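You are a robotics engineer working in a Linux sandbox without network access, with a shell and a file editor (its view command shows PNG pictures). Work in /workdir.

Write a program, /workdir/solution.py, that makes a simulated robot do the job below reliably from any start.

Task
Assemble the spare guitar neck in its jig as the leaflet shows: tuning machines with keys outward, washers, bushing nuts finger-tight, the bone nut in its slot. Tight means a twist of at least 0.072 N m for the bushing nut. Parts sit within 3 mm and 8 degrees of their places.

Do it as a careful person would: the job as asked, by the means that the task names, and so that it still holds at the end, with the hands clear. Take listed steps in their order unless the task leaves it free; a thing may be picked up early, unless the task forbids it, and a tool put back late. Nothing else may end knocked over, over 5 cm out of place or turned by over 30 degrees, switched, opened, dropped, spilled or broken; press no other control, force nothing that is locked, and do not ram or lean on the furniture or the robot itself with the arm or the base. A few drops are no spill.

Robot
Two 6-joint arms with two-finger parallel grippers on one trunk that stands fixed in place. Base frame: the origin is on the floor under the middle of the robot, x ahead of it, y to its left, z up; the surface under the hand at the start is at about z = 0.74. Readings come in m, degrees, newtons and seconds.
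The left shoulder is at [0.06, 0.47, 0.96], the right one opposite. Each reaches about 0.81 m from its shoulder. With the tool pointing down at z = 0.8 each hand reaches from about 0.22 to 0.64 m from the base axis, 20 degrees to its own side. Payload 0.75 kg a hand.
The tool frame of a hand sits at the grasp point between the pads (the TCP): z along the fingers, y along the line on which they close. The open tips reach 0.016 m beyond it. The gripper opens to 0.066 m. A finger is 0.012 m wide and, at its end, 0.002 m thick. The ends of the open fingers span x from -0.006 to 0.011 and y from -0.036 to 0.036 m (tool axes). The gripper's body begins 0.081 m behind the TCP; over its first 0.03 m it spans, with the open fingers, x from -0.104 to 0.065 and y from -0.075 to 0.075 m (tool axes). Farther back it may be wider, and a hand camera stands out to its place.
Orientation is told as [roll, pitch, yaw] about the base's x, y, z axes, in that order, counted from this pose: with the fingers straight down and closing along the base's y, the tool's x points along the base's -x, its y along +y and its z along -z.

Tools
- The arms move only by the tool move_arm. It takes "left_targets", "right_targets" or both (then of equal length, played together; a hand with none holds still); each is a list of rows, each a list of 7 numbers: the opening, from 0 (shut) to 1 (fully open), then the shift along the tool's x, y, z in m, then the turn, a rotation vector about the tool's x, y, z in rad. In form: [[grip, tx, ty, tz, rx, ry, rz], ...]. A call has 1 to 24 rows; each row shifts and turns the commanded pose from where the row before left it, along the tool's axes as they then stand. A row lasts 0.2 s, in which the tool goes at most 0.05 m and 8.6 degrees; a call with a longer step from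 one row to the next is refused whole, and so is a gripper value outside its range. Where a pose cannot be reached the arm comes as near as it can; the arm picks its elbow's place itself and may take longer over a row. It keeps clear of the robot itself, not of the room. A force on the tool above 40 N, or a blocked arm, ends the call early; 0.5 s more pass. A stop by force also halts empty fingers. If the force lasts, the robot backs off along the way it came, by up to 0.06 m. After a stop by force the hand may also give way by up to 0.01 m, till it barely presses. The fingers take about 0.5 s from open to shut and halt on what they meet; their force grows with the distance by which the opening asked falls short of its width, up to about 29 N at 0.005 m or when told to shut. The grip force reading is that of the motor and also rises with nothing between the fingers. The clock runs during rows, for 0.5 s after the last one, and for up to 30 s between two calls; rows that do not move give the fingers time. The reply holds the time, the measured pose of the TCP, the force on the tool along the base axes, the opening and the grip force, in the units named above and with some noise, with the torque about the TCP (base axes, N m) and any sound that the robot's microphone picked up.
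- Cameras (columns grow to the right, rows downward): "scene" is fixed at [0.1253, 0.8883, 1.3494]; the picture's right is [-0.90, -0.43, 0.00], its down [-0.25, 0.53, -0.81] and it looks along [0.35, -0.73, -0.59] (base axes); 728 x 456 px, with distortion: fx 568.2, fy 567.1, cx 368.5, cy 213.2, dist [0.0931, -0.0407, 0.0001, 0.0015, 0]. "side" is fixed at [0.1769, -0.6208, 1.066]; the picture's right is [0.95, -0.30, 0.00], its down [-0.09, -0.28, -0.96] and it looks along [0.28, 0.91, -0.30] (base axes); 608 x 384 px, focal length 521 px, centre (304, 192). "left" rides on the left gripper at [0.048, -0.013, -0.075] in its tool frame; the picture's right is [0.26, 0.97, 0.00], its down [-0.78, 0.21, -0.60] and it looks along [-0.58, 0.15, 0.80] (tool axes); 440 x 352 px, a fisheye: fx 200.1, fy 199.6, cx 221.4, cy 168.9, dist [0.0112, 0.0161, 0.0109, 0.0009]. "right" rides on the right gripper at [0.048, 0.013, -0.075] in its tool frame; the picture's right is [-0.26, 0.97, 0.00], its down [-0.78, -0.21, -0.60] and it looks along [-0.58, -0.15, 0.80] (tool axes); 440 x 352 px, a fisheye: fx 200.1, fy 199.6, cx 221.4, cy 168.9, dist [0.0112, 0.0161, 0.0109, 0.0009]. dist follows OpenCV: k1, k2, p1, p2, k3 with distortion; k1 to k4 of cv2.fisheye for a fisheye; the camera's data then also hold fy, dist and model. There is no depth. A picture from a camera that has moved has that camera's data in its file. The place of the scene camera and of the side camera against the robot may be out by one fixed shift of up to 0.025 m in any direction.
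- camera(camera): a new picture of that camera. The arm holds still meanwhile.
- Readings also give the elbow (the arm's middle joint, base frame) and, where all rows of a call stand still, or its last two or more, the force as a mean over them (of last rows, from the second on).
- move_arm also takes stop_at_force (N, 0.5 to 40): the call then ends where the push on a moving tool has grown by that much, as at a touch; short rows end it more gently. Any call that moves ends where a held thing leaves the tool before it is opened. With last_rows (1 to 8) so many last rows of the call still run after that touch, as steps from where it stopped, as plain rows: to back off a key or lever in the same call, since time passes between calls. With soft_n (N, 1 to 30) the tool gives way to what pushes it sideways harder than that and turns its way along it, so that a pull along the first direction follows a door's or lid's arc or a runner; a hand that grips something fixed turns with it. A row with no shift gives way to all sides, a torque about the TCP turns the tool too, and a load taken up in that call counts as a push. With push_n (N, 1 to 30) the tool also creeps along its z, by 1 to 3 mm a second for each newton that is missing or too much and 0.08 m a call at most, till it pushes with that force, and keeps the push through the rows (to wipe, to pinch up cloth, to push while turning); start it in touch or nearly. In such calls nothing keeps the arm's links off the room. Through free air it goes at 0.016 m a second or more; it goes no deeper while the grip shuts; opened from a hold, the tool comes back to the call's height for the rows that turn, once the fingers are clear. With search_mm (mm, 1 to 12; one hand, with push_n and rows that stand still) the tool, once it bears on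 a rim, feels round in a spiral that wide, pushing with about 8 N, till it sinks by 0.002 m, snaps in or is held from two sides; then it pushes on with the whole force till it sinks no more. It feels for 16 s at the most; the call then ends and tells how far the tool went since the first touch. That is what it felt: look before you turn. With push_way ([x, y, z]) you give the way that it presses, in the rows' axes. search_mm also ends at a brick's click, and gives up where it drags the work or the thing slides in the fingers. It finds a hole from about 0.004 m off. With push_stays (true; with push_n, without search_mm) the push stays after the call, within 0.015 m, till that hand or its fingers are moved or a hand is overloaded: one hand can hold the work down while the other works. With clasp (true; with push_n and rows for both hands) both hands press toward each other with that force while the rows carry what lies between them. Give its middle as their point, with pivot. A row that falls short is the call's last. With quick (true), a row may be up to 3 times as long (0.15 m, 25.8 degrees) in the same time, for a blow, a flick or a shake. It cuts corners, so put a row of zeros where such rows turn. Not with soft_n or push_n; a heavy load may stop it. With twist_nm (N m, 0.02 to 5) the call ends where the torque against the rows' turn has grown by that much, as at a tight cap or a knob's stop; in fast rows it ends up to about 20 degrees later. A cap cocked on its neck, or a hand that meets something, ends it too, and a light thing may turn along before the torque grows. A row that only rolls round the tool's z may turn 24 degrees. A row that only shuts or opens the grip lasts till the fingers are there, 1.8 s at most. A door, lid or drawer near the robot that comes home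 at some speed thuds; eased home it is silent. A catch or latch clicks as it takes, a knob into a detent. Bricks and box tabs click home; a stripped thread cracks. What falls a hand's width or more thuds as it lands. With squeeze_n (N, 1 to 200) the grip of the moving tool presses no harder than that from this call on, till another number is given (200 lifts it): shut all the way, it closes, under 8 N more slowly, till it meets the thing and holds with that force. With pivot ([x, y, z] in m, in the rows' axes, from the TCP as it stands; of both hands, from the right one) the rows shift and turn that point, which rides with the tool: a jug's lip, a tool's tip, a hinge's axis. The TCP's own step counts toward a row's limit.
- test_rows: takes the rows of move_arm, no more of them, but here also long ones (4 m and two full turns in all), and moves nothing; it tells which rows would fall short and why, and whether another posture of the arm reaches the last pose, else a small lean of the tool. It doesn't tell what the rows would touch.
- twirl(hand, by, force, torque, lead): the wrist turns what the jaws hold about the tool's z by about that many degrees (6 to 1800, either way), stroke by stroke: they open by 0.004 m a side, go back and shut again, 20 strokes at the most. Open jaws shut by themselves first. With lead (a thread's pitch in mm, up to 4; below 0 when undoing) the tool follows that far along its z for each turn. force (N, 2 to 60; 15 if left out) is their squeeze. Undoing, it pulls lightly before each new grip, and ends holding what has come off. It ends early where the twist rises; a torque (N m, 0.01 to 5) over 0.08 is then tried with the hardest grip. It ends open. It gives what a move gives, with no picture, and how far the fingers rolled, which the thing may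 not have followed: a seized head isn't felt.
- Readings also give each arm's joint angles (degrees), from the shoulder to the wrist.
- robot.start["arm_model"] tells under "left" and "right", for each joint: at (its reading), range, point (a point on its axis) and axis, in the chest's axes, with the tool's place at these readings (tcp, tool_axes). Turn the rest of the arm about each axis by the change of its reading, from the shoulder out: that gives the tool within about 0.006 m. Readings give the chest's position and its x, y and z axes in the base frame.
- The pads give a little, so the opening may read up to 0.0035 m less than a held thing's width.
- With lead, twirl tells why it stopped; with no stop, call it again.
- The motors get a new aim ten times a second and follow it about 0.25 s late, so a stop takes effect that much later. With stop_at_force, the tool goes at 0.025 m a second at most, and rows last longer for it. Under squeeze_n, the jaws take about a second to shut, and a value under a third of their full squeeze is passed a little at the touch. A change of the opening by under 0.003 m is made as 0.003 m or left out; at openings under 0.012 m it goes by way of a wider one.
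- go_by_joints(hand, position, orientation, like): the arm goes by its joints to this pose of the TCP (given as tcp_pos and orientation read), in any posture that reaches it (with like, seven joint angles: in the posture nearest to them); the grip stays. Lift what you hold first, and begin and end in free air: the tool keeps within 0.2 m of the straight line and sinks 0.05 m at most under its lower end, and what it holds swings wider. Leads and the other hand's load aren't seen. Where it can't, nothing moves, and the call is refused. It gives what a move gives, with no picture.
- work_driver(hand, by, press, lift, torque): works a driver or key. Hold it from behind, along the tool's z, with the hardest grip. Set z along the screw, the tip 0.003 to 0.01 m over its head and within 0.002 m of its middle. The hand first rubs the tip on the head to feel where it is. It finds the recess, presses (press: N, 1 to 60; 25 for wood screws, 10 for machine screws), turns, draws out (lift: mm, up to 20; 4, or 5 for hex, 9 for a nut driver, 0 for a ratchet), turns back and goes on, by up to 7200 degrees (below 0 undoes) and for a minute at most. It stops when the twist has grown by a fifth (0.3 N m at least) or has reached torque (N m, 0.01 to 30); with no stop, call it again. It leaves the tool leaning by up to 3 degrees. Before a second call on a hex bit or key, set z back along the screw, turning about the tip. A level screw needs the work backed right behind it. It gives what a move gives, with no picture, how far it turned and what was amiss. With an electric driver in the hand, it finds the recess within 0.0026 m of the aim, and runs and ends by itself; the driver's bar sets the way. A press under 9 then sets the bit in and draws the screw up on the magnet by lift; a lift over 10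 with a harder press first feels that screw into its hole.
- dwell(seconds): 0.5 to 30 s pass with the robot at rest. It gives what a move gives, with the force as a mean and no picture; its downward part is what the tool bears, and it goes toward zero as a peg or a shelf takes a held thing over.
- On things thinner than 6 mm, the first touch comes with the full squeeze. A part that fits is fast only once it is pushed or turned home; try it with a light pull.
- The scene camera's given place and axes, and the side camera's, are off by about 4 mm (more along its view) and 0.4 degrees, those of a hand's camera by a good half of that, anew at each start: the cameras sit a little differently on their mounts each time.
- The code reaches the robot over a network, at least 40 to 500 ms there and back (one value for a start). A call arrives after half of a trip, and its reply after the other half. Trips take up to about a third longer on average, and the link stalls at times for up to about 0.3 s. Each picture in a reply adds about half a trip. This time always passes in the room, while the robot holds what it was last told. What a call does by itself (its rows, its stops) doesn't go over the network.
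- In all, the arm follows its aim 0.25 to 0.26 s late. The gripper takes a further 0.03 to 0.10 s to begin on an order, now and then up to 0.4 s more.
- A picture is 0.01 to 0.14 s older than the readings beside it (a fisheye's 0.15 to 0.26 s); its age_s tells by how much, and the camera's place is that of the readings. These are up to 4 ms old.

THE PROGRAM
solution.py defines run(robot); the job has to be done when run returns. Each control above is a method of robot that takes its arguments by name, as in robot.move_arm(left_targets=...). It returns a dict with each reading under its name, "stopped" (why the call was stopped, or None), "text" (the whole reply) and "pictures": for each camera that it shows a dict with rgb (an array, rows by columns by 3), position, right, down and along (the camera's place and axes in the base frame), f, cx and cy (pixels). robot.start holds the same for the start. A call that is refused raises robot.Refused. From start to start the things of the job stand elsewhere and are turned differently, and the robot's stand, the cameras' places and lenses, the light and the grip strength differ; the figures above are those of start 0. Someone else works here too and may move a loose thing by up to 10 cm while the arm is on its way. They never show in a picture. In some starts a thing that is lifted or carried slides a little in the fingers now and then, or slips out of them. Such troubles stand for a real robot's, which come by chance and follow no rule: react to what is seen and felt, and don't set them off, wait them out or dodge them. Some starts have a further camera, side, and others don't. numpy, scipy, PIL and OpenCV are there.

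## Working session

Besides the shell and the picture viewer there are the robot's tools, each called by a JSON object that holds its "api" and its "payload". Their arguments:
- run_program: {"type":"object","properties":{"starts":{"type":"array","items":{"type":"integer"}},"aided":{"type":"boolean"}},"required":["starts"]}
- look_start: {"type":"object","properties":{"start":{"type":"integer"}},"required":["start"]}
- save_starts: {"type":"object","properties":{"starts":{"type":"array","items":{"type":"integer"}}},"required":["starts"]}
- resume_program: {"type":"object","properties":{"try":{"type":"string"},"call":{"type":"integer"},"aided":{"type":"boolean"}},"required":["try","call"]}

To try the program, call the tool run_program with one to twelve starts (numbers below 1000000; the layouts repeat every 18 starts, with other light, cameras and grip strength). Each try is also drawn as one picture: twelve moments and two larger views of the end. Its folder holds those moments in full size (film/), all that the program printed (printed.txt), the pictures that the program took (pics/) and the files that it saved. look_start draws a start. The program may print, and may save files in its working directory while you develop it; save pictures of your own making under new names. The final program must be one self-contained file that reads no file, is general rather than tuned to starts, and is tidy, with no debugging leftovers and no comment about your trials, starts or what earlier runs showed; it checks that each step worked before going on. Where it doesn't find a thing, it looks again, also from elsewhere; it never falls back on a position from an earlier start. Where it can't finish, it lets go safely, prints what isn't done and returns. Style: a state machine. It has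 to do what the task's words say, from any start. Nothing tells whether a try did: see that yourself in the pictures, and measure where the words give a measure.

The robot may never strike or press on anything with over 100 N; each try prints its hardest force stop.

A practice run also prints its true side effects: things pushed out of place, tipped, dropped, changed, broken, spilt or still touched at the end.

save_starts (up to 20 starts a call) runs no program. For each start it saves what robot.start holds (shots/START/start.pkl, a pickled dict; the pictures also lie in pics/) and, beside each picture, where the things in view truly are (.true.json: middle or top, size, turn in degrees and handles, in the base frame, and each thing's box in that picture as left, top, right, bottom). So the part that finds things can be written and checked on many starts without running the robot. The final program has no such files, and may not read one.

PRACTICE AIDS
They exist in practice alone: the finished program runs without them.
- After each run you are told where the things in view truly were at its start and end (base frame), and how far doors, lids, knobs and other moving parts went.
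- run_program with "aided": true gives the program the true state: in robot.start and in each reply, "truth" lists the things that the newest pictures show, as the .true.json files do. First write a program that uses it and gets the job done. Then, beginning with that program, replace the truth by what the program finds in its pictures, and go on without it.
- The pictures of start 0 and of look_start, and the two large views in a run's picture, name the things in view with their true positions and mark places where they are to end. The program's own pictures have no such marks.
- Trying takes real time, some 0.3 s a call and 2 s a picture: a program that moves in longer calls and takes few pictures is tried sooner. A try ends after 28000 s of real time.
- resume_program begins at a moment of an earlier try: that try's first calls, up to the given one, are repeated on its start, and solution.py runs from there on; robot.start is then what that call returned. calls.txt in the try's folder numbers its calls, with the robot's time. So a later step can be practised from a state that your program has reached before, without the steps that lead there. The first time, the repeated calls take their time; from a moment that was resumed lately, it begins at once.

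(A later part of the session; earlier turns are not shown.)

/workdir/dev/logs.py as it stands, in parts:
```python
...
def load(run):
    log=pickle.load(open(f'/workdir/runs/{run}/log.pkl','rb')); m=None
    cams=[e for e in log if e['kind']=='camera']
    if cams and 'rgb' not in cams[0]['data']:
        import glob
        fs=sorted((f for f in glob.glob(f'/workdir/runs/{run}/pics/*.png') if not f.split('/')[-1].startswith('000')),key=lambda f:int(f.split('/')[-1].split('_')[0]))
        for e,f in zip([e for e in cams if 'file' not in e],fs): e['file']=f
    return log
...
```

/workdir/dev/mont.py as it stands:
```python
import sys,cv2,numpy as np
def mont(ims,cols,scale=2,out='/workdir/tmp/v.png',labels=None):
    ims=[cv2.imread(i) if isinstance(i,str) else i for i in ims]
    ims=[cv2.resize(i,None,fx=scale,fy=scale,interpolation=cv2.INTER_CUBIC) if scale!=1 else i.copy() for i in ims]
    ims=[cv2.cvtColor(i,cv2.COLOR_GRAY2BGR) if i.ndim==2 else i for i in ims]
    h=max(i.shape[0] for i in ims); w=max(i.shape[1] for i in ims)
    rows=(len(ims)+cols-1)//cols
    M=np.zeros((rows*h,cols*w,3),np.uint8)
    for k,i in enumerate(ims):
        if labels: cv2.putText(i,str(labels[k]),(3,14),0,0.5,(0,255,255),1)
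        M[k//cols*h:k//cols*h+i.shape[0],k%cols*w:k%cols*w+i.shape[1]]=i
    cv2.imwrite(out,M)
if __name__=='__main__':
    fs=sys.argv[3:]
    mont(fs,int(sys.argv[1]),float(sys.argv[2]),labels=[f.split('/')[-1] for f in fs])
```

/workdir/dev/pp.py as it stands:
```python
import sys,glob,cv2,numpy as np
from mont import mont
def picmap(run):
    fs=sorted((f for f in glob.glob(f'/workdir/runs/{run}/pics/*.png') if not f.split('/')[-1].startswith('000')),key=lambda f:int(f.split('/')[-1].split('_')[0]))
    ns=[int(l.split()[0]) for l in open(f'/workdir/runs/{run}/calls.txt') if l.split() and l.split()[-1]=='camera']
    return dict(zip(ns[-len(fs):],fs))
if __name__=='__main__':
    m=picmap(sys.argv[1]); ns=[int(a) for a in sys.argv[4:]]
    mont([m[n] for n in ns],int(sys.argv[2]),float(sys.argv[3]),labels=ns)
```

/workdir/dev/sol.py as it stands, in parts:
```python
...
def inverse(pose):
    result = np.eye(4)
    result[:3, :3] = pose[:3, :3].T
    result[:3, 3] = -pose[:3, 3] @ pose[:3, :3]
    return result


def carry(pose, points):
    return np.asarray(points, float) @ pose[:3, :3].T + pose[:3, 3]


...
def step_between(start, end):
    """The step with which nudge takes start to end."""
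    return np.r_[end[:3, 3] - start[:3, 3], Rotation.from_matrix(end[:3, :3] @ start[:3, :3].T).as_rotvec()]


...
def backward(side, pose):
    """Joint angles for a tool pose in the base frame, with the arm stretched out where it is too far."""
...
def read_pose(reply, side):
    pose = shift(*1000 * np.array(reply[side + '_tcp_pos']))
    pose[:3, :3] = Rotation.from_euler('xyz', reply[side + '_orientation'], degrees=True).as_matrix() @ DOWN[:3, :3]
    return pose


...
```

```bash
cd /workdir && cat src/m_job.py src/i_fasten.py
```

```text
# ---------------------------------------------------------------- the state machine

class Job:
    """The leaflet's steps as states. Each does one piece of work, checks it and returns the state that follows.

    A trouble leads through recover and search back to the first state; the states whose work stands pass on at once.
    """

    PATIENCE = 10

    def __init__(self, robot):
        self.bench, self.state = Bench(robot), self.orient
        self.surveys, self.troubles, self.fewest_left = 0, 0, np.inf

    def run(self):
        while self.state is not None:
            try:
                self.state = self.state()
            except (Trouble, self.bench.robot.Refused) as trouble:
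                self.state = self.react(trouble)
            if len(self.left_to_do()) < self.fewest_left:
                self.troubles, self.fewest_left = 0, len(self.left_to_do())
            self.bench.whim = min(self.troubles, 4) / 10
            milestone(self)
        for item in self.left_to_do():
            print('Not done:', item)

    def react(self, trouble):
        print(f'In state {self.state.__name__}: {trouble}')
        debug('TROUBLE', self.state.__name__, repr(trouble))
        self.troubles += 1
        if self.troubles > self.PATIENCE:
            return self.finish if self.troubles < self.PATIENCE + 4 else None
        return self.survey if isinstance(trouble, Missing) else self.recover

    def left_to_do(self):
        bench = self.bench

        def each(kind, words):
            return [f'a {kind.NAME} {words}'] * (kind.COUNT - sum(part.done for part in bench.known(kind)))

        return (each(Machine, 'is not in its pocket') + ['the neck is not in the jig'] * (not bench.neck_seated)
                + each(Washer, 'is not on its post') + each(Nut, 'is not tight') + each(Bone, 'is not in its slot'))

    def orient(self):
        bench = self.bench
        if not bench.oriented:
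            locate_jig(bench, self.troubles)
        for arm in bench.arms[::-1]:
            if arm not in bench.oriented:
                orient(bench, arm)
        return self.machines if len(bench.located) == len(bench.bodies) else self.survey

    def survey(self):
        self.surveys += 1
        survey(self.bench, self.surveys - 1)
        return self.machines

    def machines(self):
        bench = self.bench
        if bench.missing(Machine):
            raise Missing('a tuning machine is not in sight')
        if not bench.neck_seated and rearrange(bench, bench.in_the_way()):
            return self.machines
        if not bench.open_posts(Machine):
            return self.neck
        fit_machine(bench, bench.open_posts(Machine)[0])
        return self.machines

    def neck(self):
        if not self.bench.neck_seated:
            fit_neck(self.bench)
        return self.washers

    def washers(self):
        posts = self.bench.open_posts(Washer)
        if not posts:
            return self.nuts
        fit_washer(self.bench, posts)
        return self.washers

    def nuts(self):
        started = [nut for nut in self.bench.known(Nut) if nut.post is not None and not nut.done]
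        if started:
            tighten_nut(self.bench, started[0])
        elif self.bench.open_posts(Nut):
            start_nut(self.bench, self.bench.open_posts(Nut))
        else:
            return self.bone
        return self.nuts

    def bone(self):
        if self.left_to_do():
            fit_bone(self.bench)
        return self.finish

    def recover(self):
        free_hands(self.bench)
        return self.search

    def search(self):
        while self.bench.lost:
            search_near(self.bench, self.bench.lost.pop())
        return self.orient

    def finish(self):
        free_hands(self.bench)
        self.bench.take(None)
        return None


def free_hands(bench):
    """Let go of whatever the hands hold, without dropping it, and draw them up."""
    for arm in bench.arms:
        arm.send(arm.still(2))
        if arm.load is bench.neck:
            lay_neck(bench)
        elif arm.load is not None:
            set_aside(bench, arm)
        elif arm.aloft(arm.pose)[2, 3] > arm.pose[2, 3] + 1:
            arm.stay()
            arm.set_opening(max(arm.grip * FULL_OPENING, min(arm.opening + 10, FULL_OPENING) * (arm.grip == 0)))
            arm.slide(arm.aloft(arm.pose))


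def run(robot):
    Job(robot).run()


# ---------------------------------------------------------------- washers and bushing nuts

POST_HEIGHT = 17.5
THREAD_START, NUT_HOME = -0.8, Washer.THICKNESS - Nut.STEM
FIRST_RESISTANCE, THREAD_STROKES = 0.09, 35
AIMS = [(-0.8, 0.6), (-0.8, 1.3), (-1.6, 0.8), (-0.6, 0), (0.3, 0.8), (-1.8, -0.4), (-0.6, -1), (-0.6, 2.2), (-2.6, 1.4),
        (1.2, 1.6), (0.8, -0.8), (-2.8, 0), (1.8, 0.4), (-0.8, -2)]
STROKE = np.linspace(30, -30, 9)


def leans_at_post(bench, arm, post):
    """The least and the most that a tool can lean while it puts something on a post."""
    leans = [lean for lean in range(0, 46, 2) if all(
        arm.reaches(bench.on_headstock(post, height, arm.bearing(post)) @ shift(6) @ corner_grip(0, 1, lean))
        for height in (0, POST_HEIGHT + 18))]
    return (min(leans), max(leans)) if leans else (180, 180)


def post_rating(bench, posts, most_tilt):
    """Rates a grasp of a ring by how far the ring would have to tilt, and the tool to lean, at a post."""
    leans = {(arm, post): leans_at_post(bench, arm, post) for arm in bench.arms for post in posts}

    def rate(post, arm, grasp):
        lean = np.clip(lean_of(grasp), *leans[arm, post])
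        return 6 - 6 * ((lean - lean_of(grasp)) / most_tilt) ** 2 - (lean / 20) ** 2 - max(lean_of(grasp) - 28, 0) / 8

    return rate


def over_post(bench, arm, post):
    """Bring a held ring down till a post's top stands in it, aiming round about if it lands on that top."""
    top = bench.on_headstock(post, POST_HEIGHT, arm.bearing(post))
    (least, most), is_nut = leans_at_post(bench, arm, post), isinstance(arm.load, Nut)

    def tool(x, y, z):
        lean = np.clip(lean_of(inverse(arm.held)), least - 2 * is_nut, most + 4)
        return top @ shift(x, y, z) @ pointing(0, lean) @ shift(*-arm.held[:3, 3])

    convey(bench, arm, arm.standoff(tool(0, 0, -6), point=arm.held[:3, 3]))
    for x, y in AIMS[:8] if is_nut else AIMS:
        check_hand(bench, arm)
        entered = tool(x, y, -6)
        if arm.stretch(entered) > LONGEST_REACH + 4 or is_nut and tilt_of(entered @ arm.held) > 4:
            break
        arm.approach(entered, arm.held[:3, 3])
        debug('hover', (inverse(top) @ arm.load_pose)[:3, 3])
        arm.glide(entered, free=False)
        debug('over', (x, y), (inverse(top) @ arm.load_pose)[:3, 3])
        if (inverse(top) @ arm.load_pose)[2, 3] < -3.5:
            return
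        arm.glide(arm.standoff(entered, point=arm.held[:3, 3]))
    raise Trouble(f'a {arm.load.NAME} does not go over its post')


def check_washer(bench, pictures, washer, post):
    """Look whether a washer lies round its post. The bare hole looks a little like one."""
    pose, score = fit_outline(pictures, Washer.OUTLINE, bench.on_headstock(post), (1, 1, 0.5, 0, 0, 0))
    debug('washer', post, (pose - bench.on_headstock(post))[:3, 3], round(100 * score))
    washer.pose = bench.on_headstock(post)
    if score > 0.74 and norm((pose - washer.pose)[:3, 3]) < 3:
        washer.post, washer.done = post, True
    return washer.done


def fit_washer(bench, posts):
    """Put a washer on one of the posts."""
    arm, post = fetch(bench, Washer, posts, post_rating(bench, posts, 32))
    washer = arm.load
    over_post(bench, arm, post)
    lowest = np.r_[carry(arm.load_pose, washer.corners), carry(arm.pose, TIP_CORNERS)][:, 2].min()
    arm.sink(shift(*bench.on_headstock(post)[:3, 3] - [*arm.load_pose[:2, 3], lowest]) @ arm.pose)
    release(bench, arm)
    if not (check_washer(bench, [bench.look(arm)], washer, post)
            or check_washer(bench, look_over(bench, [bench.on_headstock(post)[:3, 3]], distance=150), washer, post)):
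        bench.lose(washer)
        raise Trouble('a washer has missed its post')


def start_nut(bench, posts):
    """Set a nut on one of the posts and start its thread."""
    arm, post = fetch(bench, Nut, posts, post_rating(bench, posts, 1))
    over_post(bench, arm, post)
    nut, grasp = arm.load, inverse(upright(*arm.load_pose[:3, 3], heading(arm.load_pose))) @ arm.pose
    foot = upright(*arm.load_pose[:2, 3], bench.on_headstock(post)[2, 3], heading(arm.load_pose))
    nut.pose, nut.post = bench.on_headstock(post, THREAD_START, heading(foot)), post

    def tool(height, yaw=0.0):
        return foot @ upright(0, 0, height, yaw) @ grasp

    arm.sink(tool(-3))
    debug('sunk', (inverse(foot) @ arm.load_pose)[:3, 3])
    swing = [yaw for yaw in STROKE if arm.reaches(shift(z=3) @ tool(0, yaw))]
    for attempt in range(4):
        arm.work([tool(-5 - 2 * attempt, yaw) for yaw in [yaw for yaw in swing[::-1] if yaw > 0 or attempt] + swing[1:]], pace=40)
        debug('swing', len(swing), round((inverse(foot) @ arm.load_pose)[2, 3], 1))
        if (inverse(foot) @ arm.load_pose)[2, 3] < THREAD_START + 1.2:
            break
    arm.stay()
    nut.pose = bench.on_headstock(post, THREAD_START, heading(arm.load_pose))
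    release(bench, arm)


def nut_height(bench, arm, nut):
    """Look how far above the headstock the end of a nut's stem stands."""
    post = nut.post
    expected = bench.on_headstock(post, (THREAD_START + NUT_HOME) / 2, heading(nut.pose))
    nut.pose, score = fit_outline([bench.look(arm)], Nut.ON_POST, expected, (0.3, 0.3, 2, 0, 0, 20))
    height = (inverse(bench.on_headstock(post)) @ nut.pose)[2, 3]
    debug('height', height, round(wrap(heading(nut.pose) - heading(arm.pose), 60)), round(100 * score))
    return height


def twist_nut(arm, poses, stepwise):
    """Grip a nut and turn it along the poses, stepwise once it resists.

    Returns the poses passed and whether the nut has forced the shut fingers apart. That takes their whole strength,
    about 0.1 N m, and so tells that it is tight.
    """
    done = 0
    if stepwise:
        arm.set_opening(0)
    else:
        try:
            arm.work(poses[1:], 0, pace=40, lead=1, twist_nm=FIRST_RESISTANCE)
            return poses, False
        except Stopped:
            done = np.argmin([abs(wrap(heading(arm.pose) - heading(pose))) for pose in poses])
    narrowest = arm.opening
    while done + 1 < len(poses):
        done += 1
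        arm.work([poses[done]], pace=40)
        narrowest = min(narrowest, arm.opening)
        if Nut.WIDTH - 1.1 < narrowest < arm.opening - 0.4:
            return poses[:done + 1], True
    return poses, False


def tighten_nut(bench, nut):
    """Run a nut down by sixths of a turn, with the leaning hand swinging about its axis, till it is tight."""
    def stroke(arm, lean):
        return [bench.on_headstock(nut.post, Washer.THICKNESS + 1.2, arm.bearing(nut.post) + yaw) @ corner_grip(0, 1.2, lean)
                for yaw in STROKE]

    leans = {arm: arm.least_lean(lambda lean: [shift(z=14) @ pose for pose in stroke(arm, lean)]) for arm in bench.arms}
    arm = min(bench.arms, key=leans.get)
    poses = stroke(arm, leans[arm])
    bench.take(arm).travel(arm.standoff(shift(z=1.5) @ poses[0]), nut.OPENING + 4)
    bench.look(arm)
    debug('tighten', nut.post, arm.side, leans[arm])
    arm.land(shift(z=1.5) @ poses[0], 2.0)
    arm.set_opening(0)
    if arm.opening < nut.GRIP[0]:
        nut.post = None
        bench.lose(nut)
        raise Trouble('a bushing nut has missed its post')
    bias, forced = np.zeros(3), 0
    for count in range(1, THREAD_STROKES + 14):
        nut.strokes += 1
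        passed, tight = twist_nut(arm, [shift(*-bias) @ pose for pose in poses], forced or nut.strokes >= THREAD_STROKES)
        debug('stroke', nut.strokes, arm.opening, len(passed), tight, bias)
        arm.work(passed[::-1], nut.OPENING, pace=40, lead=1)
        bias = np.clip(bias + 0.4 * (carry(arm.pose, TIP) - carry(poses[0], TIP)), -3, 3)
        forced = forced + 1 if tight else 0
        nut.done = forced > 1 and (nut.strokes > 0.8 * THREAD_STROKES or nut_height(bench, arm, nut) < NUT_HOME + 2)
        if nut.done:
            return arm.slide(shift(z=30) @ arm.pose)
        if count % 6 == 0:
            arm.anchor(arm.command)
    if nut_height(bench, arm, nut) > THREAD_START - 1:
        nut.post, nut.strokes = None, 0
    raise Trouble('a bushing nut does not run down its thread')
```

```bash
cd /workdir && cat src/c_hand.py
```

```text
# ---------------------------------------------------------------- the arms' and hands' build

SIDES, TABLE_HEIGHT = {'left': -1, 'right': 1}, 740.0
UPPER_ARM, FOREARM, HAND_LENGTH = np.array([60.0, 0.0, 300.0]), 300.0, 199.5
JOINT_RANGE = np.radians([(-170, 170), (-100, 68), (20, 155), (-80, 80), (17, 118), (-164, 164)])
FULL_OPENING = 66.0
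TIP_Z, TIP_X = 15.8, (-1.5, 8.3)
TIP, TIP_CORNERS = np.array([np.mean(TIP_X), 0.0, TIP_Z]), [(x, 0.0, TIP_Z) for x in TIP_X]
HAND_CORNERS = np.array([(-104, 0, -81), (65, 0, -81), (0, -75, -81), (0, 75, -81), (0, 0, 0)], float)
DOWN = pointing(0, 0)


def shoulder(side):
    return np.array([60.0, -470.0 * SIDES[side], 960.0])


def links(side, joints):
    """Poses of the six links in the base frame, each with its origin on its joint's axis."""
    angles = np.degrees(joints)
    frames = [shift(*shoulder(side)) @ turn(Z, angles[0])]
    for offset, axis, angle in zip((0 * Z, UPPER_ARM, FOREARM * Z, 0 * Z, 0 * Z), (Y, Y, Z, Y, Z), angles[1:]):
        frames.append(frames[-1] @ shift(*offset) @ turn(axis, angle))
    return frames


def forward(side, joints):
    return links(side, joints)[-1] @ shift(z=HAND_LENGTH)


def backward(side, pose):
    """Joint angles for a tool pose in the base frame, with the arm stretched out where it is too far."""
    wrist = pose[:3, 3] - HAND_LENGTH * pose[:3, 2] - shoulder(side)
    upper, crook = norm(UPPER_ARM), np.arctan2(UPPER_ARM[0], UPPER_ARM[2])
    bend = np.arccos(np.clip((wrist @ wrist - upper ** 2 - FOREARM ** 2) / (2 * upper * FOREARM), -1, 1))
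    swing = np.arctan2(wrist[1], wrist[0])
    lift = np.arctan2(norm(wrist[:2]), wrist[2]) - np.arctan2(FOREARM * np.sin(bend), upper + FOREARM * np.cos(bend))
    rest = (turn(Z, np.degrees(swing)) @ turn(Y, np.degrees(lift + bend)))[:3, :3].T @ pose[:3, :3]
    return np.array([swing, lift - crook, bend + crook, np.arctan2(rest[1, 2], rest[0, 2]),
                     np.arccos(np.clip(rest[2, 2], -1, 1)), np.arctan2(rest[2, 1], -rest[2, 0])])


def weight_torques(side, joints, load):
    """What the arm's own weight and a load in kg put on each joint, in N m."""
    frames = links(side, joints)
    masses = [(1, 0.8, 0.65 * UPPER_ARM), (2, 0.75, 0.55 * FOREARM * Z), (5, 0.9, np.array([-10.0, 0, 80])),
              (5, load, HAND_LENGTH * Z)]
    torques = np.zeros(6)
    for link, mass, centre in masses:
        place = carry(frames[link], centre)
        for joint in range(1, link + 1):
            lever, axis = place - frames[joint][:3, 3], frames[joint][:3, 2 if joint in (3, 5) else 1]
            torques[joint] += 9.81e-3 * mass * (lever[0] * axis[1] - lever[1] * axis[0])
    return torques


def finger_point(sign, opening, depth, front, outer):
    """A point on one of a finger's four long edges, depth behind its tip, in tool axes."""
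    depth = np.asarray(depth, float)
    x = TIP_X[1] + 0.197 * depth if front else TIP_X[0] - 0.36 * depth
    y = opening / 2 + (2 + 0.44 * depth if outer else 0.1 * depth)
    return np.stack([x, sign * y, TIP_Z - depth], -1)


def finger_outline(opening):
    """Points along the fingers' outline as the hand's own camera sees it, and directions that keep the finger on the right."""
    points, ways = [], []
    share = np.linspace(0.12, 0.88, 12)[:, None]
    for sign in (-1, 1):
        for start, end in ((finger_point(sign, opening, 0, True, False), finger_point(sign, opening, 0, False, False)),
                           finger_point(sign, opening, (0, 45), False, False),
                           finger_point(sign, opening, (22, 0), True, True)):
            points.append(start + (end - start) * share)
            ways.append(np.tile(sign * (start - end) / norm(end - start), (len(share), 1)))
    return np.concatenate(points), np.concatenate(ways)


def hide_fingers(picture, tool, opening):
    """Mark the part of a hand's picture that its own fingers cover."""
    covered = np.zeros(picture.clear.shape, np.uint8)
    for sign in (-1, 1):
        wedge = np.concatenate([finger_point(sign, opening, np.linspace(0, 100, 12), front, outer)
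                                for front in (True, False) for outer in (True, False)])
        knuckle = [(x, sign * (opening / 2 + y), z) for x, z in ((20, -32), (24, -40), (24, -90)) for y in (4, 18, 30)]
        for points in (wedge[wedge[:, 2] > -35], wedge[wedge[:, 2] < -25], knuckle):
            pixels = np.rint(picture.project(carry(tool, points))).astype(np.int32)
            cv2.fillConvexPoly(covered, cv2.convexHull(pixels), 1)
    picture.clear &= cv2.dilate(covered, np.ones((5, 5))) == 0


@functools.lru_cache(64)
def hand_points(side, opening):
    """Points on the outside of the hand, in tool axes, and the room that each needs."""
    depths = np.r_[0:16:2, 16:100:5]
    points = [finger_point(sign, opening, depths, front, outer) * share
              + finger_point(sign, opening, depths, not front, outer) * (1 - share)
              for sign in (-1, 1) for outer in (True, False) for front, share in ((True, 1), (True, 0.5), (False, 1))]
    lens = 13 * SIDES[side]
    for x, y, z in (((20, 30), (-opening / 2 - 32, opening / 2 + 32), (-60, -30)), ((-25, 25), (-75, 75), (-125, -81)),
                    ((-104, -55), (-24, 24), (-125, -81)), ((33, 65), (lens - 17, lens + 17), (-105, -70))):
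        ticks = [np.linspace(low, high, int((high - low) / 9) + 2) for low, high in (x, y, z)]
        box = np.stack(np.meshgrid(*ticks), -1).reshape(-1, 3)
        points.append(box[((box == box.min(0)) | (box == box.max(0))).any(1)])
    points = np.concatenate(points)
    return points, np.clip((TIP_Z - points[:, 2]) / 12, 0, 6)


# ---------------------------------------------------------------- where the hands truly are

class Calibration:
    """Kalman filter for the errors of both arms and for the poses of the things that are tracked.

    Each arm has offsets and sag at its joints, a shifted base, a shifted camera and a small local error, which
    fades as the arm goes away from where it last took a picture.
    """

    OFFSET, SAG, BASE, MOUNT, LOCAL = (slice(6 * index, 6 * index + 6) for index in range(5))
    SPREAD = np.r_[np.radians([0.4, 0.7, 0.7, 1.2, 2.5, 3.5]), np.radians([1e-3, 0.05, 0.1, 0.5, 0.5, 0.5]),
                   6, 3, 3, np.radians([0.3, 0.3, 0.3]), 2.5, 2.5, 2.5, np.radians([0.25, 0.25, 0.25]),
                   0.35, 0.35, 0.35, np.radians([0.09, 0.09, 0.09])]

    def __init__(self, start, bodies):
        self.bodies, self.base = bodies, shift(z=-TABLE_HEIGHT)
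        self.errors = {side: np.zeros(30) for side in SIDES}
        self.rows = {'left': slice(0, 30), 'right': slice(30, 60)}
        self.last_look = {side: np.zeros(6) for side in SIDES}
        self.loads = {side: 0.0 for side in SIDES}
        self.mounts = {side: inverse(read_pose(start, side)) @ Picture(start['pictures'][side]).pose for side in SIDES}
        self.covariance = np.diag(np.r_[self.SPREAD, self.SPREAD, np.zeros(6 * len(bodies))] ** 2)

    def set_origin(self, origin):
        """Make a pose that is roughly known in the base frame the origin of the world."""
        self.base = inverse(origin)
        for axis, spread in ((0, 30), (1, 30), (2, 5), (5, np.radians(5))):
            common = np.zeros(len(self.covariance))
            for side in SIDES:
                step = spread * np.eye(6)[axis]
                common[self.rows[side]][self.BASE] = step + np.r_[np.cross(step[3:], self._root(side)[:3, 3]), 0, 0, 0]
            self.covariance += np.outer(common, common)

    def loosen(self, body, spread):
        """Forget what was learnt of a body's pose; it is now known to this spread in mm and degrees."""
        rows = 60 + 6 * self.bodies.index(body) + np.arange(6)
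        self.covariance[rows], self.covariance[:, rows] = 0, 0
        self.covariance[rows, rows] = np.r_[spread[:3], np.radians(spread[3:])] ** 2

    def shoulder(self, side):
        return self._root(side)[:3, 3] + self.errors[side][self.BASE][:3]

    def _root(self, side):
        return self.base @ shift(*shoulder(side))

    def _stand(self, side, errors):
        return nudge(self._root(side), errors[self.BASE]) @ shift(*-shoulder(side))

    def to_base(self, side):
        return inverse(self._stand(side, self.errors[side]))

    def torques(self, side, joints):
        return weight_torques(side, joints, self.loads[side])

    def _fading(self, side, joints):
        return np.exp(-norm(joints - self.last_look[side]) / 0.6)

    def tool(self, side, joints, errors=None, torques=None):
        """True pose of the tool when the joints read thus."""
        errors = self.errors[side] if errors is None else errors
        torques = self.torques(side, joints) if torques is None else torques
        true_joints = joints + errors[self.OFFSET] + errors[self.SAG] * torques
        return nudge(self._stand(side, errors) @ forward(side, true_joints),
                     errors[self.LOCAL] * self._fading(side, joints))

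    def joints(self, side, pose, exact=True):
        """What the joints read when the tool truly has this pose."""
        errors, to_base = self.errors[side], self.to_base(side)
        joints = backward(side, to_base @ pose) - errors[self.OFFSET]
        if exact:
            sag = errors[self.SAG] * self.torques(side, joints)
            local = errors[self.LOCAL] * self._fading(side, joints - sag)
            joints = backward(side, to_base @ nudge(pose, -local)) - errors[self.OFFSET] - sag
        return joints

    def mount(self, side, errors=None):
        return nudge(self.mounts[side], (self.errors[side] if errors is None else errors)[self.MOUNT])

    def camera(self, side, joints, errors=None, torques=None):
        return self.tool(side, joints, errors, torques) @ self.mount(side, errors)

    def _camera_jacobian(self, side, joints):
        torques = self.torques(side, joints)
        now = self.camera(side, joints, None, torques)
        jacobian = np.zeros((6, len(self.covariance)))
        for index, step in enumerate(np.diag(1e-3 * self.SPREAD)):
            moved = self.camera(side, joints, self.errors[side] + step, torques)
            jacobian[:, self.rows[side].start + index] = step_between(now, moved) / step[index]
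        return jacobian

    def _correct(self, change):
        for side in SIDES:
            self.errors[side] = self.errors[side] + change[self.rows[side]]

    def _sharpen(self, jacobian, information):
        across = self.covariance @ jacobian.T
        gain = np.linalg.solve(np.eye(len(jacobian)) + information @ jacobian @ across, information)
        self.covariance = self.covariance - across @ gain @ across.T
        self.covariance = (self.covariance + self.covariance.T) / 2

    def _arrive(self, side, joints):
        """Let the local error fade on the way to a new picture."""
        rows = np.arange(len(self.covariance))[self.rows[side]][self.LOCAL]
        fading = 0.97 * self._fading(side, joints)
        self.errors[side][self.LOCAL] *= fading
        self.covariance[rows] *= fading
        self.covariance[:, rows] *= fading
        self.covariance[rows, rows] += (1 - fading ** 2) * self.SPREAD[self.LOCAL] ** 2
        self.last_look[side] = joints

    def absorb_points(self, picture, points, pixels, spread):
        """Learn from points of the world that a hand's picture shows at these pixels."""
        side, joints = picture.side, picture.joints
        self._arrive(side, joints)
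        camera = self._camera_jacobian(side, joints)
        picture.pose = self.camera(side, joints)
        slopes = np.concatenate([picture.gradient(points, axis) for axis in np.eye(2)])
        levers = np.tile(points - picture.eye, (2, 1))
        jacobian = -np.c_[slopes, np.cross(levers, slopes)] @ camera
        self._sharpen(jacobian, np.eye(len(jacobian)) / spread ** 2)
        self._correct(self.covariance @ jacobian.T @ (pixels - picture.project(points)).T.ravel() / spread ** 2)
        picture.pose = self.camera(side, joints)

    def absorb_edges(self, picture, bodies):
        """Learn from the edges of these bodies in a hand's picture. Returns how many fit and were due, by body."""
        side, joints = picture.side, picture.joints
        self._arrive(side, joints)
        identity = np.eye(len(self.covariance))
        jacobian = np.concatenate([self._camera_jacobian(side, joints)]
                                  + [identity[60 + 6 * self.bodies.index(body):][:6] for body in bodies])
        covariance = jacobian @ self.covariance @ jacobian.T + 1e-12 * np.eye(len(jacobian))
        picture.pose, starts = self.camera(side, joints), [body.pose for body in bodies]
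        steps, information, fits = align(picture, bodies, covariance)
        fitting, due = np.sum(fits, 0)
        if fitting < max(25, 0.35 * due):
            for body, start in zip(bodies, starts):
                body.pose = start
            picture.pose = self.camera(side, joints)
            return {}
        gain = self.covariance @ jacobian.T @ np.linalg.inv(covariance)
        self._correct(gain @ steps)
        for _ in range(2):
            self._correct(gain[:, :6] @ step_between(self.camera(side, joints), picture.pose))
        self._sharpen(jacobian, information / 4)
        return dict(zip(bodies, fits))

    def absorb_fingers(self, side, views):
        """Learn how the camera sits against the fingers from pictures of them."""
        mount, prior = self.mount(side), np.diag(self.SPREAD[self.MOUNT] ** -2.0)
        steps = np.zeros(6)
        for reach in (12, 8, 5, 3, 2, 2):
            pose, rows, found = nudge(mount, steps), [], []
            for picture in views:
                points, ways = finger_outline(picture.opening)
                pixels = picture.project(points, pose)
                along = picture.project(points + 0.1 * ways, pose) - pixels
                normals = along[:, ::-1] * [-1, 1] / norm(along)[:, None]
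                across = np.arange(-reach - 1, reach + 1.01, 0.25)
                light = picture.read(pixels[:, None] + across[:, None] * normals[:, None]).mean(2)
                slope = (light[:, :-6] - light[:, 6:]) * (light[:, 6:] < 110)
                best = slope[:, 1:-1].argmax(1) + 1
                sharp = slope.max(1) > 30
                gradient = picture.gradient(points, normals, pose)
                rows.append(-np.c_[gradient, np.cross(points - pose[:3, 3], gradient)][sharp])
                found.append((across[3] + 0.25 * summit(slope, best))[sharp])
            rows, found, change = np.concatenate(rows), np.concatenate(found), np.zeros(6)
            for scale in np.geomspace(reach, reach / 5, 6):
                weights = 1 / (1 + ((found - rows @ change) / scale) ** 2) ** 2 / scale ** 2
                information = rows.T @ (rows * weights[:, None])
                change = np.linalg.solve(information + prior, rows.T @ (weights * found) - prior @ steps)
            steps = steps + change
        if (np.abs(found - rows @ change) < 0.5).sum() < 25 * len(views):
            return False
        jacobian = np.eye(len(self.covariance))[self.rows[side]][self.MOUNT]
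        across = self.covariance @ jacobian.T
        self._correct(across @ np.linalg.solve(jacobian @ across, steps))
        self._sharpen(jacobian, information / (2 * len(views)))
        return True


def read_pose(reply, side):
    pose = shift(*1000 * np.array(reply[side + '_tcp_pos']))
    pose[:3, :3] = Rotation.from_euler('xyz', reply[side + '_orientation'], degrees=True).as_matrix() @ DOWN[:3, :3]
    return pose
```

```bash
cd /workdir && cat tmp/n1.py; ls tmp/*.py | tr '\n' ' '; ls -d runs/062* 2>/dev/null | head -20; ls | head -40; cat dev/logs.py; cat exp/hooks.py; cat exp/cap.py
```

```text
from logs import *
import sys
run=sys.argv[1]; lo,hi=int(sys.argv[2]),int(sys.argv[3])
log=load(run)
for e in log:
    if 'n' in e and lo<=e['n']<=hi and e['kind']!='camera' and e.get('side')=='left':
        s='left'; T=e['pose']; r=e['reply']
        print(e['n'],e['kind'][:4],'t=%.1f'%e['clock'],len(e['args'].get('left_targets',[])),'tcp',T[:3,3].round(1),'lean',round(lean_of(T),1),'F',r[s+'_ft_force'],'M',r[s+'_wrist_torque'],'w',r[s+'_gripper_width'],r[s+'_gripper_force'],'j',np.degrees(e['joints']).round(1),'cmd',np.degrees(backward('left',e['command'])).round(1), (r.get('stopped') or '')[:40])
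tmp/a.py tmp/a1.py tmp/a10.py tmp/a11.py tmp/a2.py tmp/a3.py tmp/a4.py tmp/a5.py tmp/a6.py tmp/a7.py tmp/a8.py tmp/a9.py tmp/b.py tmp/b2.py tmp/b3.py tmp/b4.py tmp/b46.py tmp/b5.py tmp/base.py tmp/c.py tmp/c1.py tmp/c2.py tmp/c3.py tmp/c4.py tmp/c5.py tmp/c6.py tmp/e.py tmp/e1.py tmp/e2.py tmp/e3.py tmp/e4.py tmp/e5.py tmp/e6.py tmp/edit1.py tmp/edit2.py tmp/edit3.py tmp/edit4.py tmp/edit5.py tmp/edit6.py tmp/f.py tmp/f1.py tmp/f2.py tmp/f3.py tmp/g.py tmp/h.py tmp/j.py tmp/k.py tmp/k2.py tmp/m.py tmp/m1.py tmp/m2.py tmp/m3.py tmp/m4.py tmp/m53.py tmp/mh.py tmp/mh2.py tmp/mh3.py tmp/mh4.py tmp/mh5.py tmp/mh6.py tmp/n.py tmp/n1.py tmp/n10.py tmp/n11.py tmp/n12.py tmp/n13.py tmp/n14.py tmp/n2.py tmp/n3.py tmp/n4.py tmp/n5.py tmp/n6.py tmp/n7.py tmp/n8.py tmp/n9.py tmp/np.py tmp/o.py tmp/prof.py tmp/s.py tmp/so.py tmp/t.py tmp/t1.py tmp/t2.py tmp/t3.py tmp/t4.py tmp/t5.py tmp/t6.py tmp/v.py tmp/w.py runs/062_start361
runs/062_start364
runs/062_start365
runs/062_start366
runs/062_start368
runs/062_start369
runs/062_start371
runs/062_start372
runs/062_start373
runs/062_start374
runs/062_start376
runs/062_start377
build.py
dev
exp
pics
runs
shots
solution.py
src
start0
tmp
import pickle,sys,numpy as np,cv2
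sys.path.insert(0,'/workdir/dev')
from sol import *
from mont import mont
np.set_printoptions(precision=2,suppress=True,linewidth=200)
from pp import picmap
def load(run):
    log=pickle.load(open(f'/workdir/runs/{run}/log.pkl','rb')); m=None
    cams=[e for e in log if e['kind']=='camera']
    if cams and 'rgb' not in cams[0]['data']:
        import glob
        fs=sorted((f for f in glob.glob(f'/workdir/runs/{run}/pics/*.png') if not f.split('/')[-1].startswith('000')),key=lambda f:int(f.split('/')[-1].split('_')[0]))
        for e,f in zip([e for e in cams if 'file' not in e],fs): e['file']=f
    return log
def pic(e):
    d=e['data'] if 'rgb' in e['data'] else dict(e['data'],rgb=cv2.imread(e['file'])[...,::-1])
    p=Picture(d); p.pose=e['pose']
    if 'clear' in e: p.clear=np.unpackbits(e['clear'])[:p.clear.size].reshape(p.clear.shape)>0
    else: hide_fingers(p,e['tool'],e['opening'])
    p.e=e; p.tag=e['tag']; p.side=e['side']; p.n=e['n']; p.joints=e['joints']; p.opening=e['opening']; return p
def pics(log,tag=None,lo=0,hi=1e9):
    return [pic(e) for e in log if e['kind']=='camera' and ('tool' in e or 'clear' in e) and lo<=e['n']<=hi and (tag is None or e['tag'].startswith(tag))]
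def bgr(p): return np.ascontiguousarray(p.image[...,::-1].astype(np.uint8))
def crop(p,point,half=40,scale=6,marks=(),color=(0,0,255)):
    c=p.project(np.array(point,float)); M=np.array([[scale,0,scale*(half-c[0])],[0,scale,scale*(half-c[1])]])
    im=cv2.warpAffine(bgr(p),M,(int(2*half*scale),)*2,flags=cv2.INTER_CUBIC)
    for poly in marks:
        q=(p.project(np.array(poly,float))-c+half)*scale
        cv2.polylines(im,[np.rint(q*16).astype(np.int32)],False,color,1,cv2.LINE_AA,4)
    return im
def ortho(p,x0,x1,y0,y1,z,res=0.5):
    g=np.stack(np.meshgrid(np.arange(x0,x1,res),np.arange(y0,y1,res),[z],indexing='ij'),-1)[:,:,0]
    return np.clip(p.read(p.project(g))[...,::-1],0,255).astype(np.uint8).copy()
def true_world(log):
    """function that takes a truth entry to its pose in the world"""
    t=[t for t in log[0]['reply']['truth'] if t['name']=='guitar neck'][0]
    o=np.array(t['centre'])*1000-[115.9,240.25,35]; o[2]=740
    return lambda t: upright(*(np.array(t['centre'])*1000-o),t['yaw'])
def patch(p,T,x0,x1,y0,y1,z,res=0.2):
    g=np.stack(np.meshgrid(np.arange(x0,x1,res),np.arange(y0,y1,res),[z],indexing='ij'),-1)[:,:,0]
    return np.clip(p.read(p.project(carry(T,g)))[...,::-1],0,255).astype(np.uint8).copy()
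import sol as _sol
def state(path):
    class U(pickle.Unpickler):
        def persistent_load(s,p): return None
    return U(open('/workdir/runs/'+path,'rb')).load()[0]
def overlay(p,outline,pose,half=50,scale=4,centre=(0,0,0)):
    pts,ways,w=outline.seen_from(carry(inverse(pose),p.eye))
    return crop(p,carry(pose,centre),half,scale,[carry(pose,[a-.5*b,a+.5*b]) for a,b in zip(pts,ways)])
# ---- development hooks (not part of the final program)
import pickle, traceback
LOG=[]; TAG=['']
np.set_printoptions(precision=2,suppress=True,linewidth=200)
def _slim(r): return {k:v for k,v in r.items() if k not in('text','pictures','arm_model')}
class Spy:
    def __init__(s,robot): s._r=robot; s.start=robot.start; s.Refused=robot.Refused; s.n=0; s.upto=0; s.origin=None; s.clock=0; s.truth=robot.start.get('truth'); LOG.append(dict(kind='start',reply={k:v for k,v in robot.start.items() if k not in('text','pictures')}))
    def __getattr__(s,name):
        f=getattr(s._r,name)
        def call(**kw):
            if s.n<s.upto:
                e=s.old[s.n+1]; assert e['kind']==name,(s.n,name,e['kind']); r=dict(e['reply'],text=e.get('text') or '')
                if name=='camera': r['pictures']={kw['camera']:dict(e['data'],rgb=cv2.imread(e['file'])[...,::-1])}
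            else: r=f(**kw)
            s.n+=1; s.clock=r.get('clock',s.clock); s.truth=r.get('truth') or s.truth
            e=dict(kind=name,n=s.n,args=kw,reply=_slim(r),tag=TAG[0],clock=s.clock)
            if name=='camera' and s.n<=s.upto: e['file']=s.old[s.n]['file']
            if name=='camera': e['data']={k:v for k,v in r['pictures'][kw['camera']].items() if k!='rgb'}
            elif r.get('stopped') or set(kw)&{'push_n','search_mm','twist_nm'} or name not in('move_arm','go_by_joints') or 'sound' in r.get('text',''): e['text']=r.get('text')
            LOG.append(e); return r
        return call
_pic=Arm.picture
def _picture(self):
    p=_pic(self); LOG[-1].update(side=self.side,joints=self.joints,opening=self.opening,pose=p.pose); p.entry=LOG[-1]; return p
Arm.picture=_picture
_absorb=Calibration.absorb_edges
def _absorb2(self,p,bodies):
    r=_absorb(self,p,bodies); p.entry.update(pose=p.pose,tool=self.tool(p.side,p.joints)); return r
Calibration.absorb_edges=_absorb2
_send=Arm.send
def _send2(self,rows,**kw):
    try: _send(self,rows,**kw)
    finally: LOG[-1].update(side=self.side,command=self.command,joints=self.joints,ways=self.ways.copy(),pose=self.pose)
Arm.send=_send2
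_anchor=Arm.anchor
def _anchor2(self,c):
    _anchor(self,c); LOG[-1].update(side=self.side,command=self.command,joints=self.joints,ways=self.ways.copy(),pose=self.pose)
Arm.anchor=_anchor2
def save_log(): pickle.dump(LOG,open('log.pkl','wb'))
def note(**kw): LOG.append(dict(kind='note',tag=TAG[0],**kw))
_real_run=globals().get('run')
def run(robot):
    try: (globals().get('experiment') or _real_run)(Spy(robot))
    except BaseException as e: print('CRASH',repr(e),[(f.name,f.lineno) for f in traceback.extract_tb(e.__traceback__)])
    finally: save_log()

import sys as _sys, types as _types, io as _io
def _register():
    m=_types.ModuleType('sol'); m.__dict__.update(globals()); _sys.modules['sol']=m
    for v in list(globals().values()):
        if isinstance(v,type) and v.__module__ in(__name__,'builtins') and v.__name__ in globals() and v not in(int,float,str):
            try: v.__module__='sol'
            except TypeError: pass
def checkpoint(robot,state,name=''):
    _register()
    class P(pickle.Pickler):
        def persistent_id(s,o): return 'robot' if o is robot else None
    with open('state_%d.pkl'%robot.n,'wb') as f: P(f).dump((state,robot.n,robot.origin))
    print('== checkpoint',name,'call',robot.n,'t=%.0f'%robot.clock)
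def restore(robot,path):
    _register()
    class U(pickle.Unpickler):
        def persistent_load(s,p): return robot
    state,robot.n,robot.origin=U(open(path,'rb')).load(); return state
def true_things(robot,name):
    if robot.origin is None:
        t=[t for t in robot.start['truth'] if t['name']=='guitar neck'][0]
        robot.origin=np.round((np.array(t['centre'])*1000-[633,215,0])/50)*50+[517.1,-25.25,0]; robot.origin[2]=740
    return [dict(t,pose=upright(*(np.array(t['centre'])*1000-robot.origin),t['yaw'])) for t in robot.truth if t['name']==name]
def debug(*a):
    t=' '.join(str(np.round(x,1) if isinstance(x,(np.ndarray,float)) and a[0]!='sight' else x) for x in a)
    n=next((e['n'] for e in LOG[::-1] if 'n' in e),0)
    with open('debug.txt','a') as f: f.write('%d %s\n'%(n,t))

_last=[None]
def milestone(job):
    robot=job.bench.robot; key=(len(job.left_to_do()),job.state and job.state.__name__,job.troubles)
    TAG[0]=str(key[1])
    if key!=_last[0] and job.state and robot.n!=getattr(job,'_n',None):
        job._n=robot.n; _register()
        class P(pickle.Pickler):
            def persistent_id(s,o): return 'robot' if o is robot else None
        with open('state_%d.pkl'%robot.n,'wb') as f: P(f).dump((job,robot.n,robot.origin))
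        save_log(); debug('== state',key,'t=%.0f'%robot.clock)
    _last[0]=key
    if STOP and STOP(job): job.state=None
STOP=None
def replay(robot,run,upto):
    """The job of a run at its last saved state before a call; the calls up to that one are answered from the log."""
    import glob
    d='/workdir/runs/'+run; log=pickle.load(open(d+'/log.pkl','rb'))
    fs=sorted((f for f in glob.glob(d+'/pics/*.png') if not f.split('/')[-1].startswith('000')),key=lambda f:int(f.split('/')[-1].split('_')[0]))
    for e,f in zip([e for e in log if e['kind']=='camera' and 'file' not in e],fs): e['file']=f
    robot.old={e['n']:e for e in log if 'n' in e}; robot.upto=upto
    n=max(k for k in (int(f.split('_')[-1][:-4]) for f in glob.glob(d+'/state_*.pkl')) if k<=upto)
    return restore(robot,d+'/state_%d.pkl'%n)
def ticket():
    import os
    k=0
    while True:
        try: os.mkdir('/workdir/tmp/tickets/%d'%k); return k
        except FileExistsError: k+=1
class Done(BaseException): pass
import time as _time
_t0=_time.time()
Job.PATIENCE=7
def STOP(job):
    if _time.time()-_t0>130*60: print('wall clock cap'); return True
```

```bash
cd /workdir && cat > tmp/c7.py <<'E'
from logs import *
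import sys,glob
# creep of the left hand (in the read frame) during each sighting with the neck held
for run in sys.argv[1:]:
    log=load(run); last=None; out=[]
    es=[e for e in log if 'n' in e and e['tag']=='neck']
    for i,e in enumerate(es):
        if e['kind']=='move_arm' and 'left_targets' in e['args']:
            if last is not None and prev is not None and 38<1000*last['reply']['left_gripper_width']<50 and prev['clock']-last['clock']>3:
                a,b=read_pose(last['reply'],'left'),read_pose(prev['reply'],'left')
                head=carry(inverse(a),a[:3,3]+[0,-262,0])
                s=step_between(a,b)
                ja,jb=(np.degrees(backward('left',x)) for x in (a,b))
                print(last['n'],'z %.0f'%last['pose'][2,3],'x %.0f'%last['pose'][0,3],'dt %.0f'%(prev['clock']-last['clock']),'tcp',s[:3].round(1),'head',(carry(b,head)-carry(a,head)).round(1),'dj',(jb-ja).round(2))
            last=e
        prev=e
    print()
E
dev/py tmp/c7.py 062_start361 062_start365 062_start371 062_start364; grep -h "neck" runs/062_start365/debug.txt | head -30
```

```text
455 neck [116.   -0.1  -9.5] [ 0.1  0.1 -0.1] [110 112  63  99  71  98]
468 neck [115.8   1.1  -0.3] [-0.1  1.3 -0. ] [102 106   0   1  17  96]
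474 neck [117.1   0.7  39.5] [ 0.1 -0.7  0. ] [ 94 111  70  87   9  75]
481 neck [-1.1  1.7 40.6] [ 1.5  0.9 -0.1] [100 109 122 160  49 101]
487 neck [-1.3  1.1 32.2] [ 1.6  0.8 -0. ] [ 99 103  46  77   0   1]
493 neck [-0.5  1.2 41. ] [1.6 0.4 0. ] [ 94 104 116 158  33  98]
499 neck [-0.5  1.8 34.4] [1.6 0.4 0.1] [ 96 104  47  88   0   1]
505 neck [-0.8 -0.8 42.9] [ 1.5  0.1 -0.2] [100 110 114 159  33  98]
511 neck [ 1.6  1.6 32.6] [ 2.  -0.7  0.4] [ 88  96  52  81  77 162]
517 neck [-2.  -1.7 48.3] [ 1.   0.7 -0.4] [ 96 106 120 150   0   1]
524 neck [-0.  -1.7 37.1] [1.3 0.2 0.1] [ 94 104  55  84   0   1]
530 neck [-1.   1.  17.6] [ 1.8  0.1 -0.1] [ 83  88 126 148  29  62]
536 neck [1.5 0.5 9.9] [ 1.2 -0.3  0.1] [ 99 109  50  74   0   1]
542 neck [-1.2  0.8  4.8] [0.1 0.4 0.1] [ 99 109 124 153  44  58]
548 neck [0.5 0.4 3.7] [ 0.3 -0.3  0. ] [101 111  48  61 117 148]
554 neck [-0.7  0.1  5. ] [ 0.3  0.5 -0.1] [104 114 118 154  37  57]
560 neck [-1.8 -1.1  6.2] [-0.1  0.8 -0.1] [100 110  42  59 112 156]
567 neck [-0.4 -0.6  5.9] [ 0.1  0.5 -0.2] [106 114 123 149  43  56]
576 neck [0.  0.3 0.5] [0.1 0.  0.2] [ 73 119  40  56 115 145]
587 neck heights [0.7 0.7]Traceback (most recent call last):
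  File "/workdir/tmp/c7.py", line 10, in <module>
    a,b=read_pose(last['reply'],'left'),read_pose(prev['reply'],'left')
                                        ~~~~~~~~~^^^^^^^^^^^^^^^^^^^^^^
  File "/workdir/dev/sol.py", line 806, in read_pose
    pose = shift(*1000 * np.array(reply[side + '_tcp_pos']))
                                  ~~~~~^^^^^^^^^^^^^^^^^^^
KeyError: 'left_tcp_pos'
```

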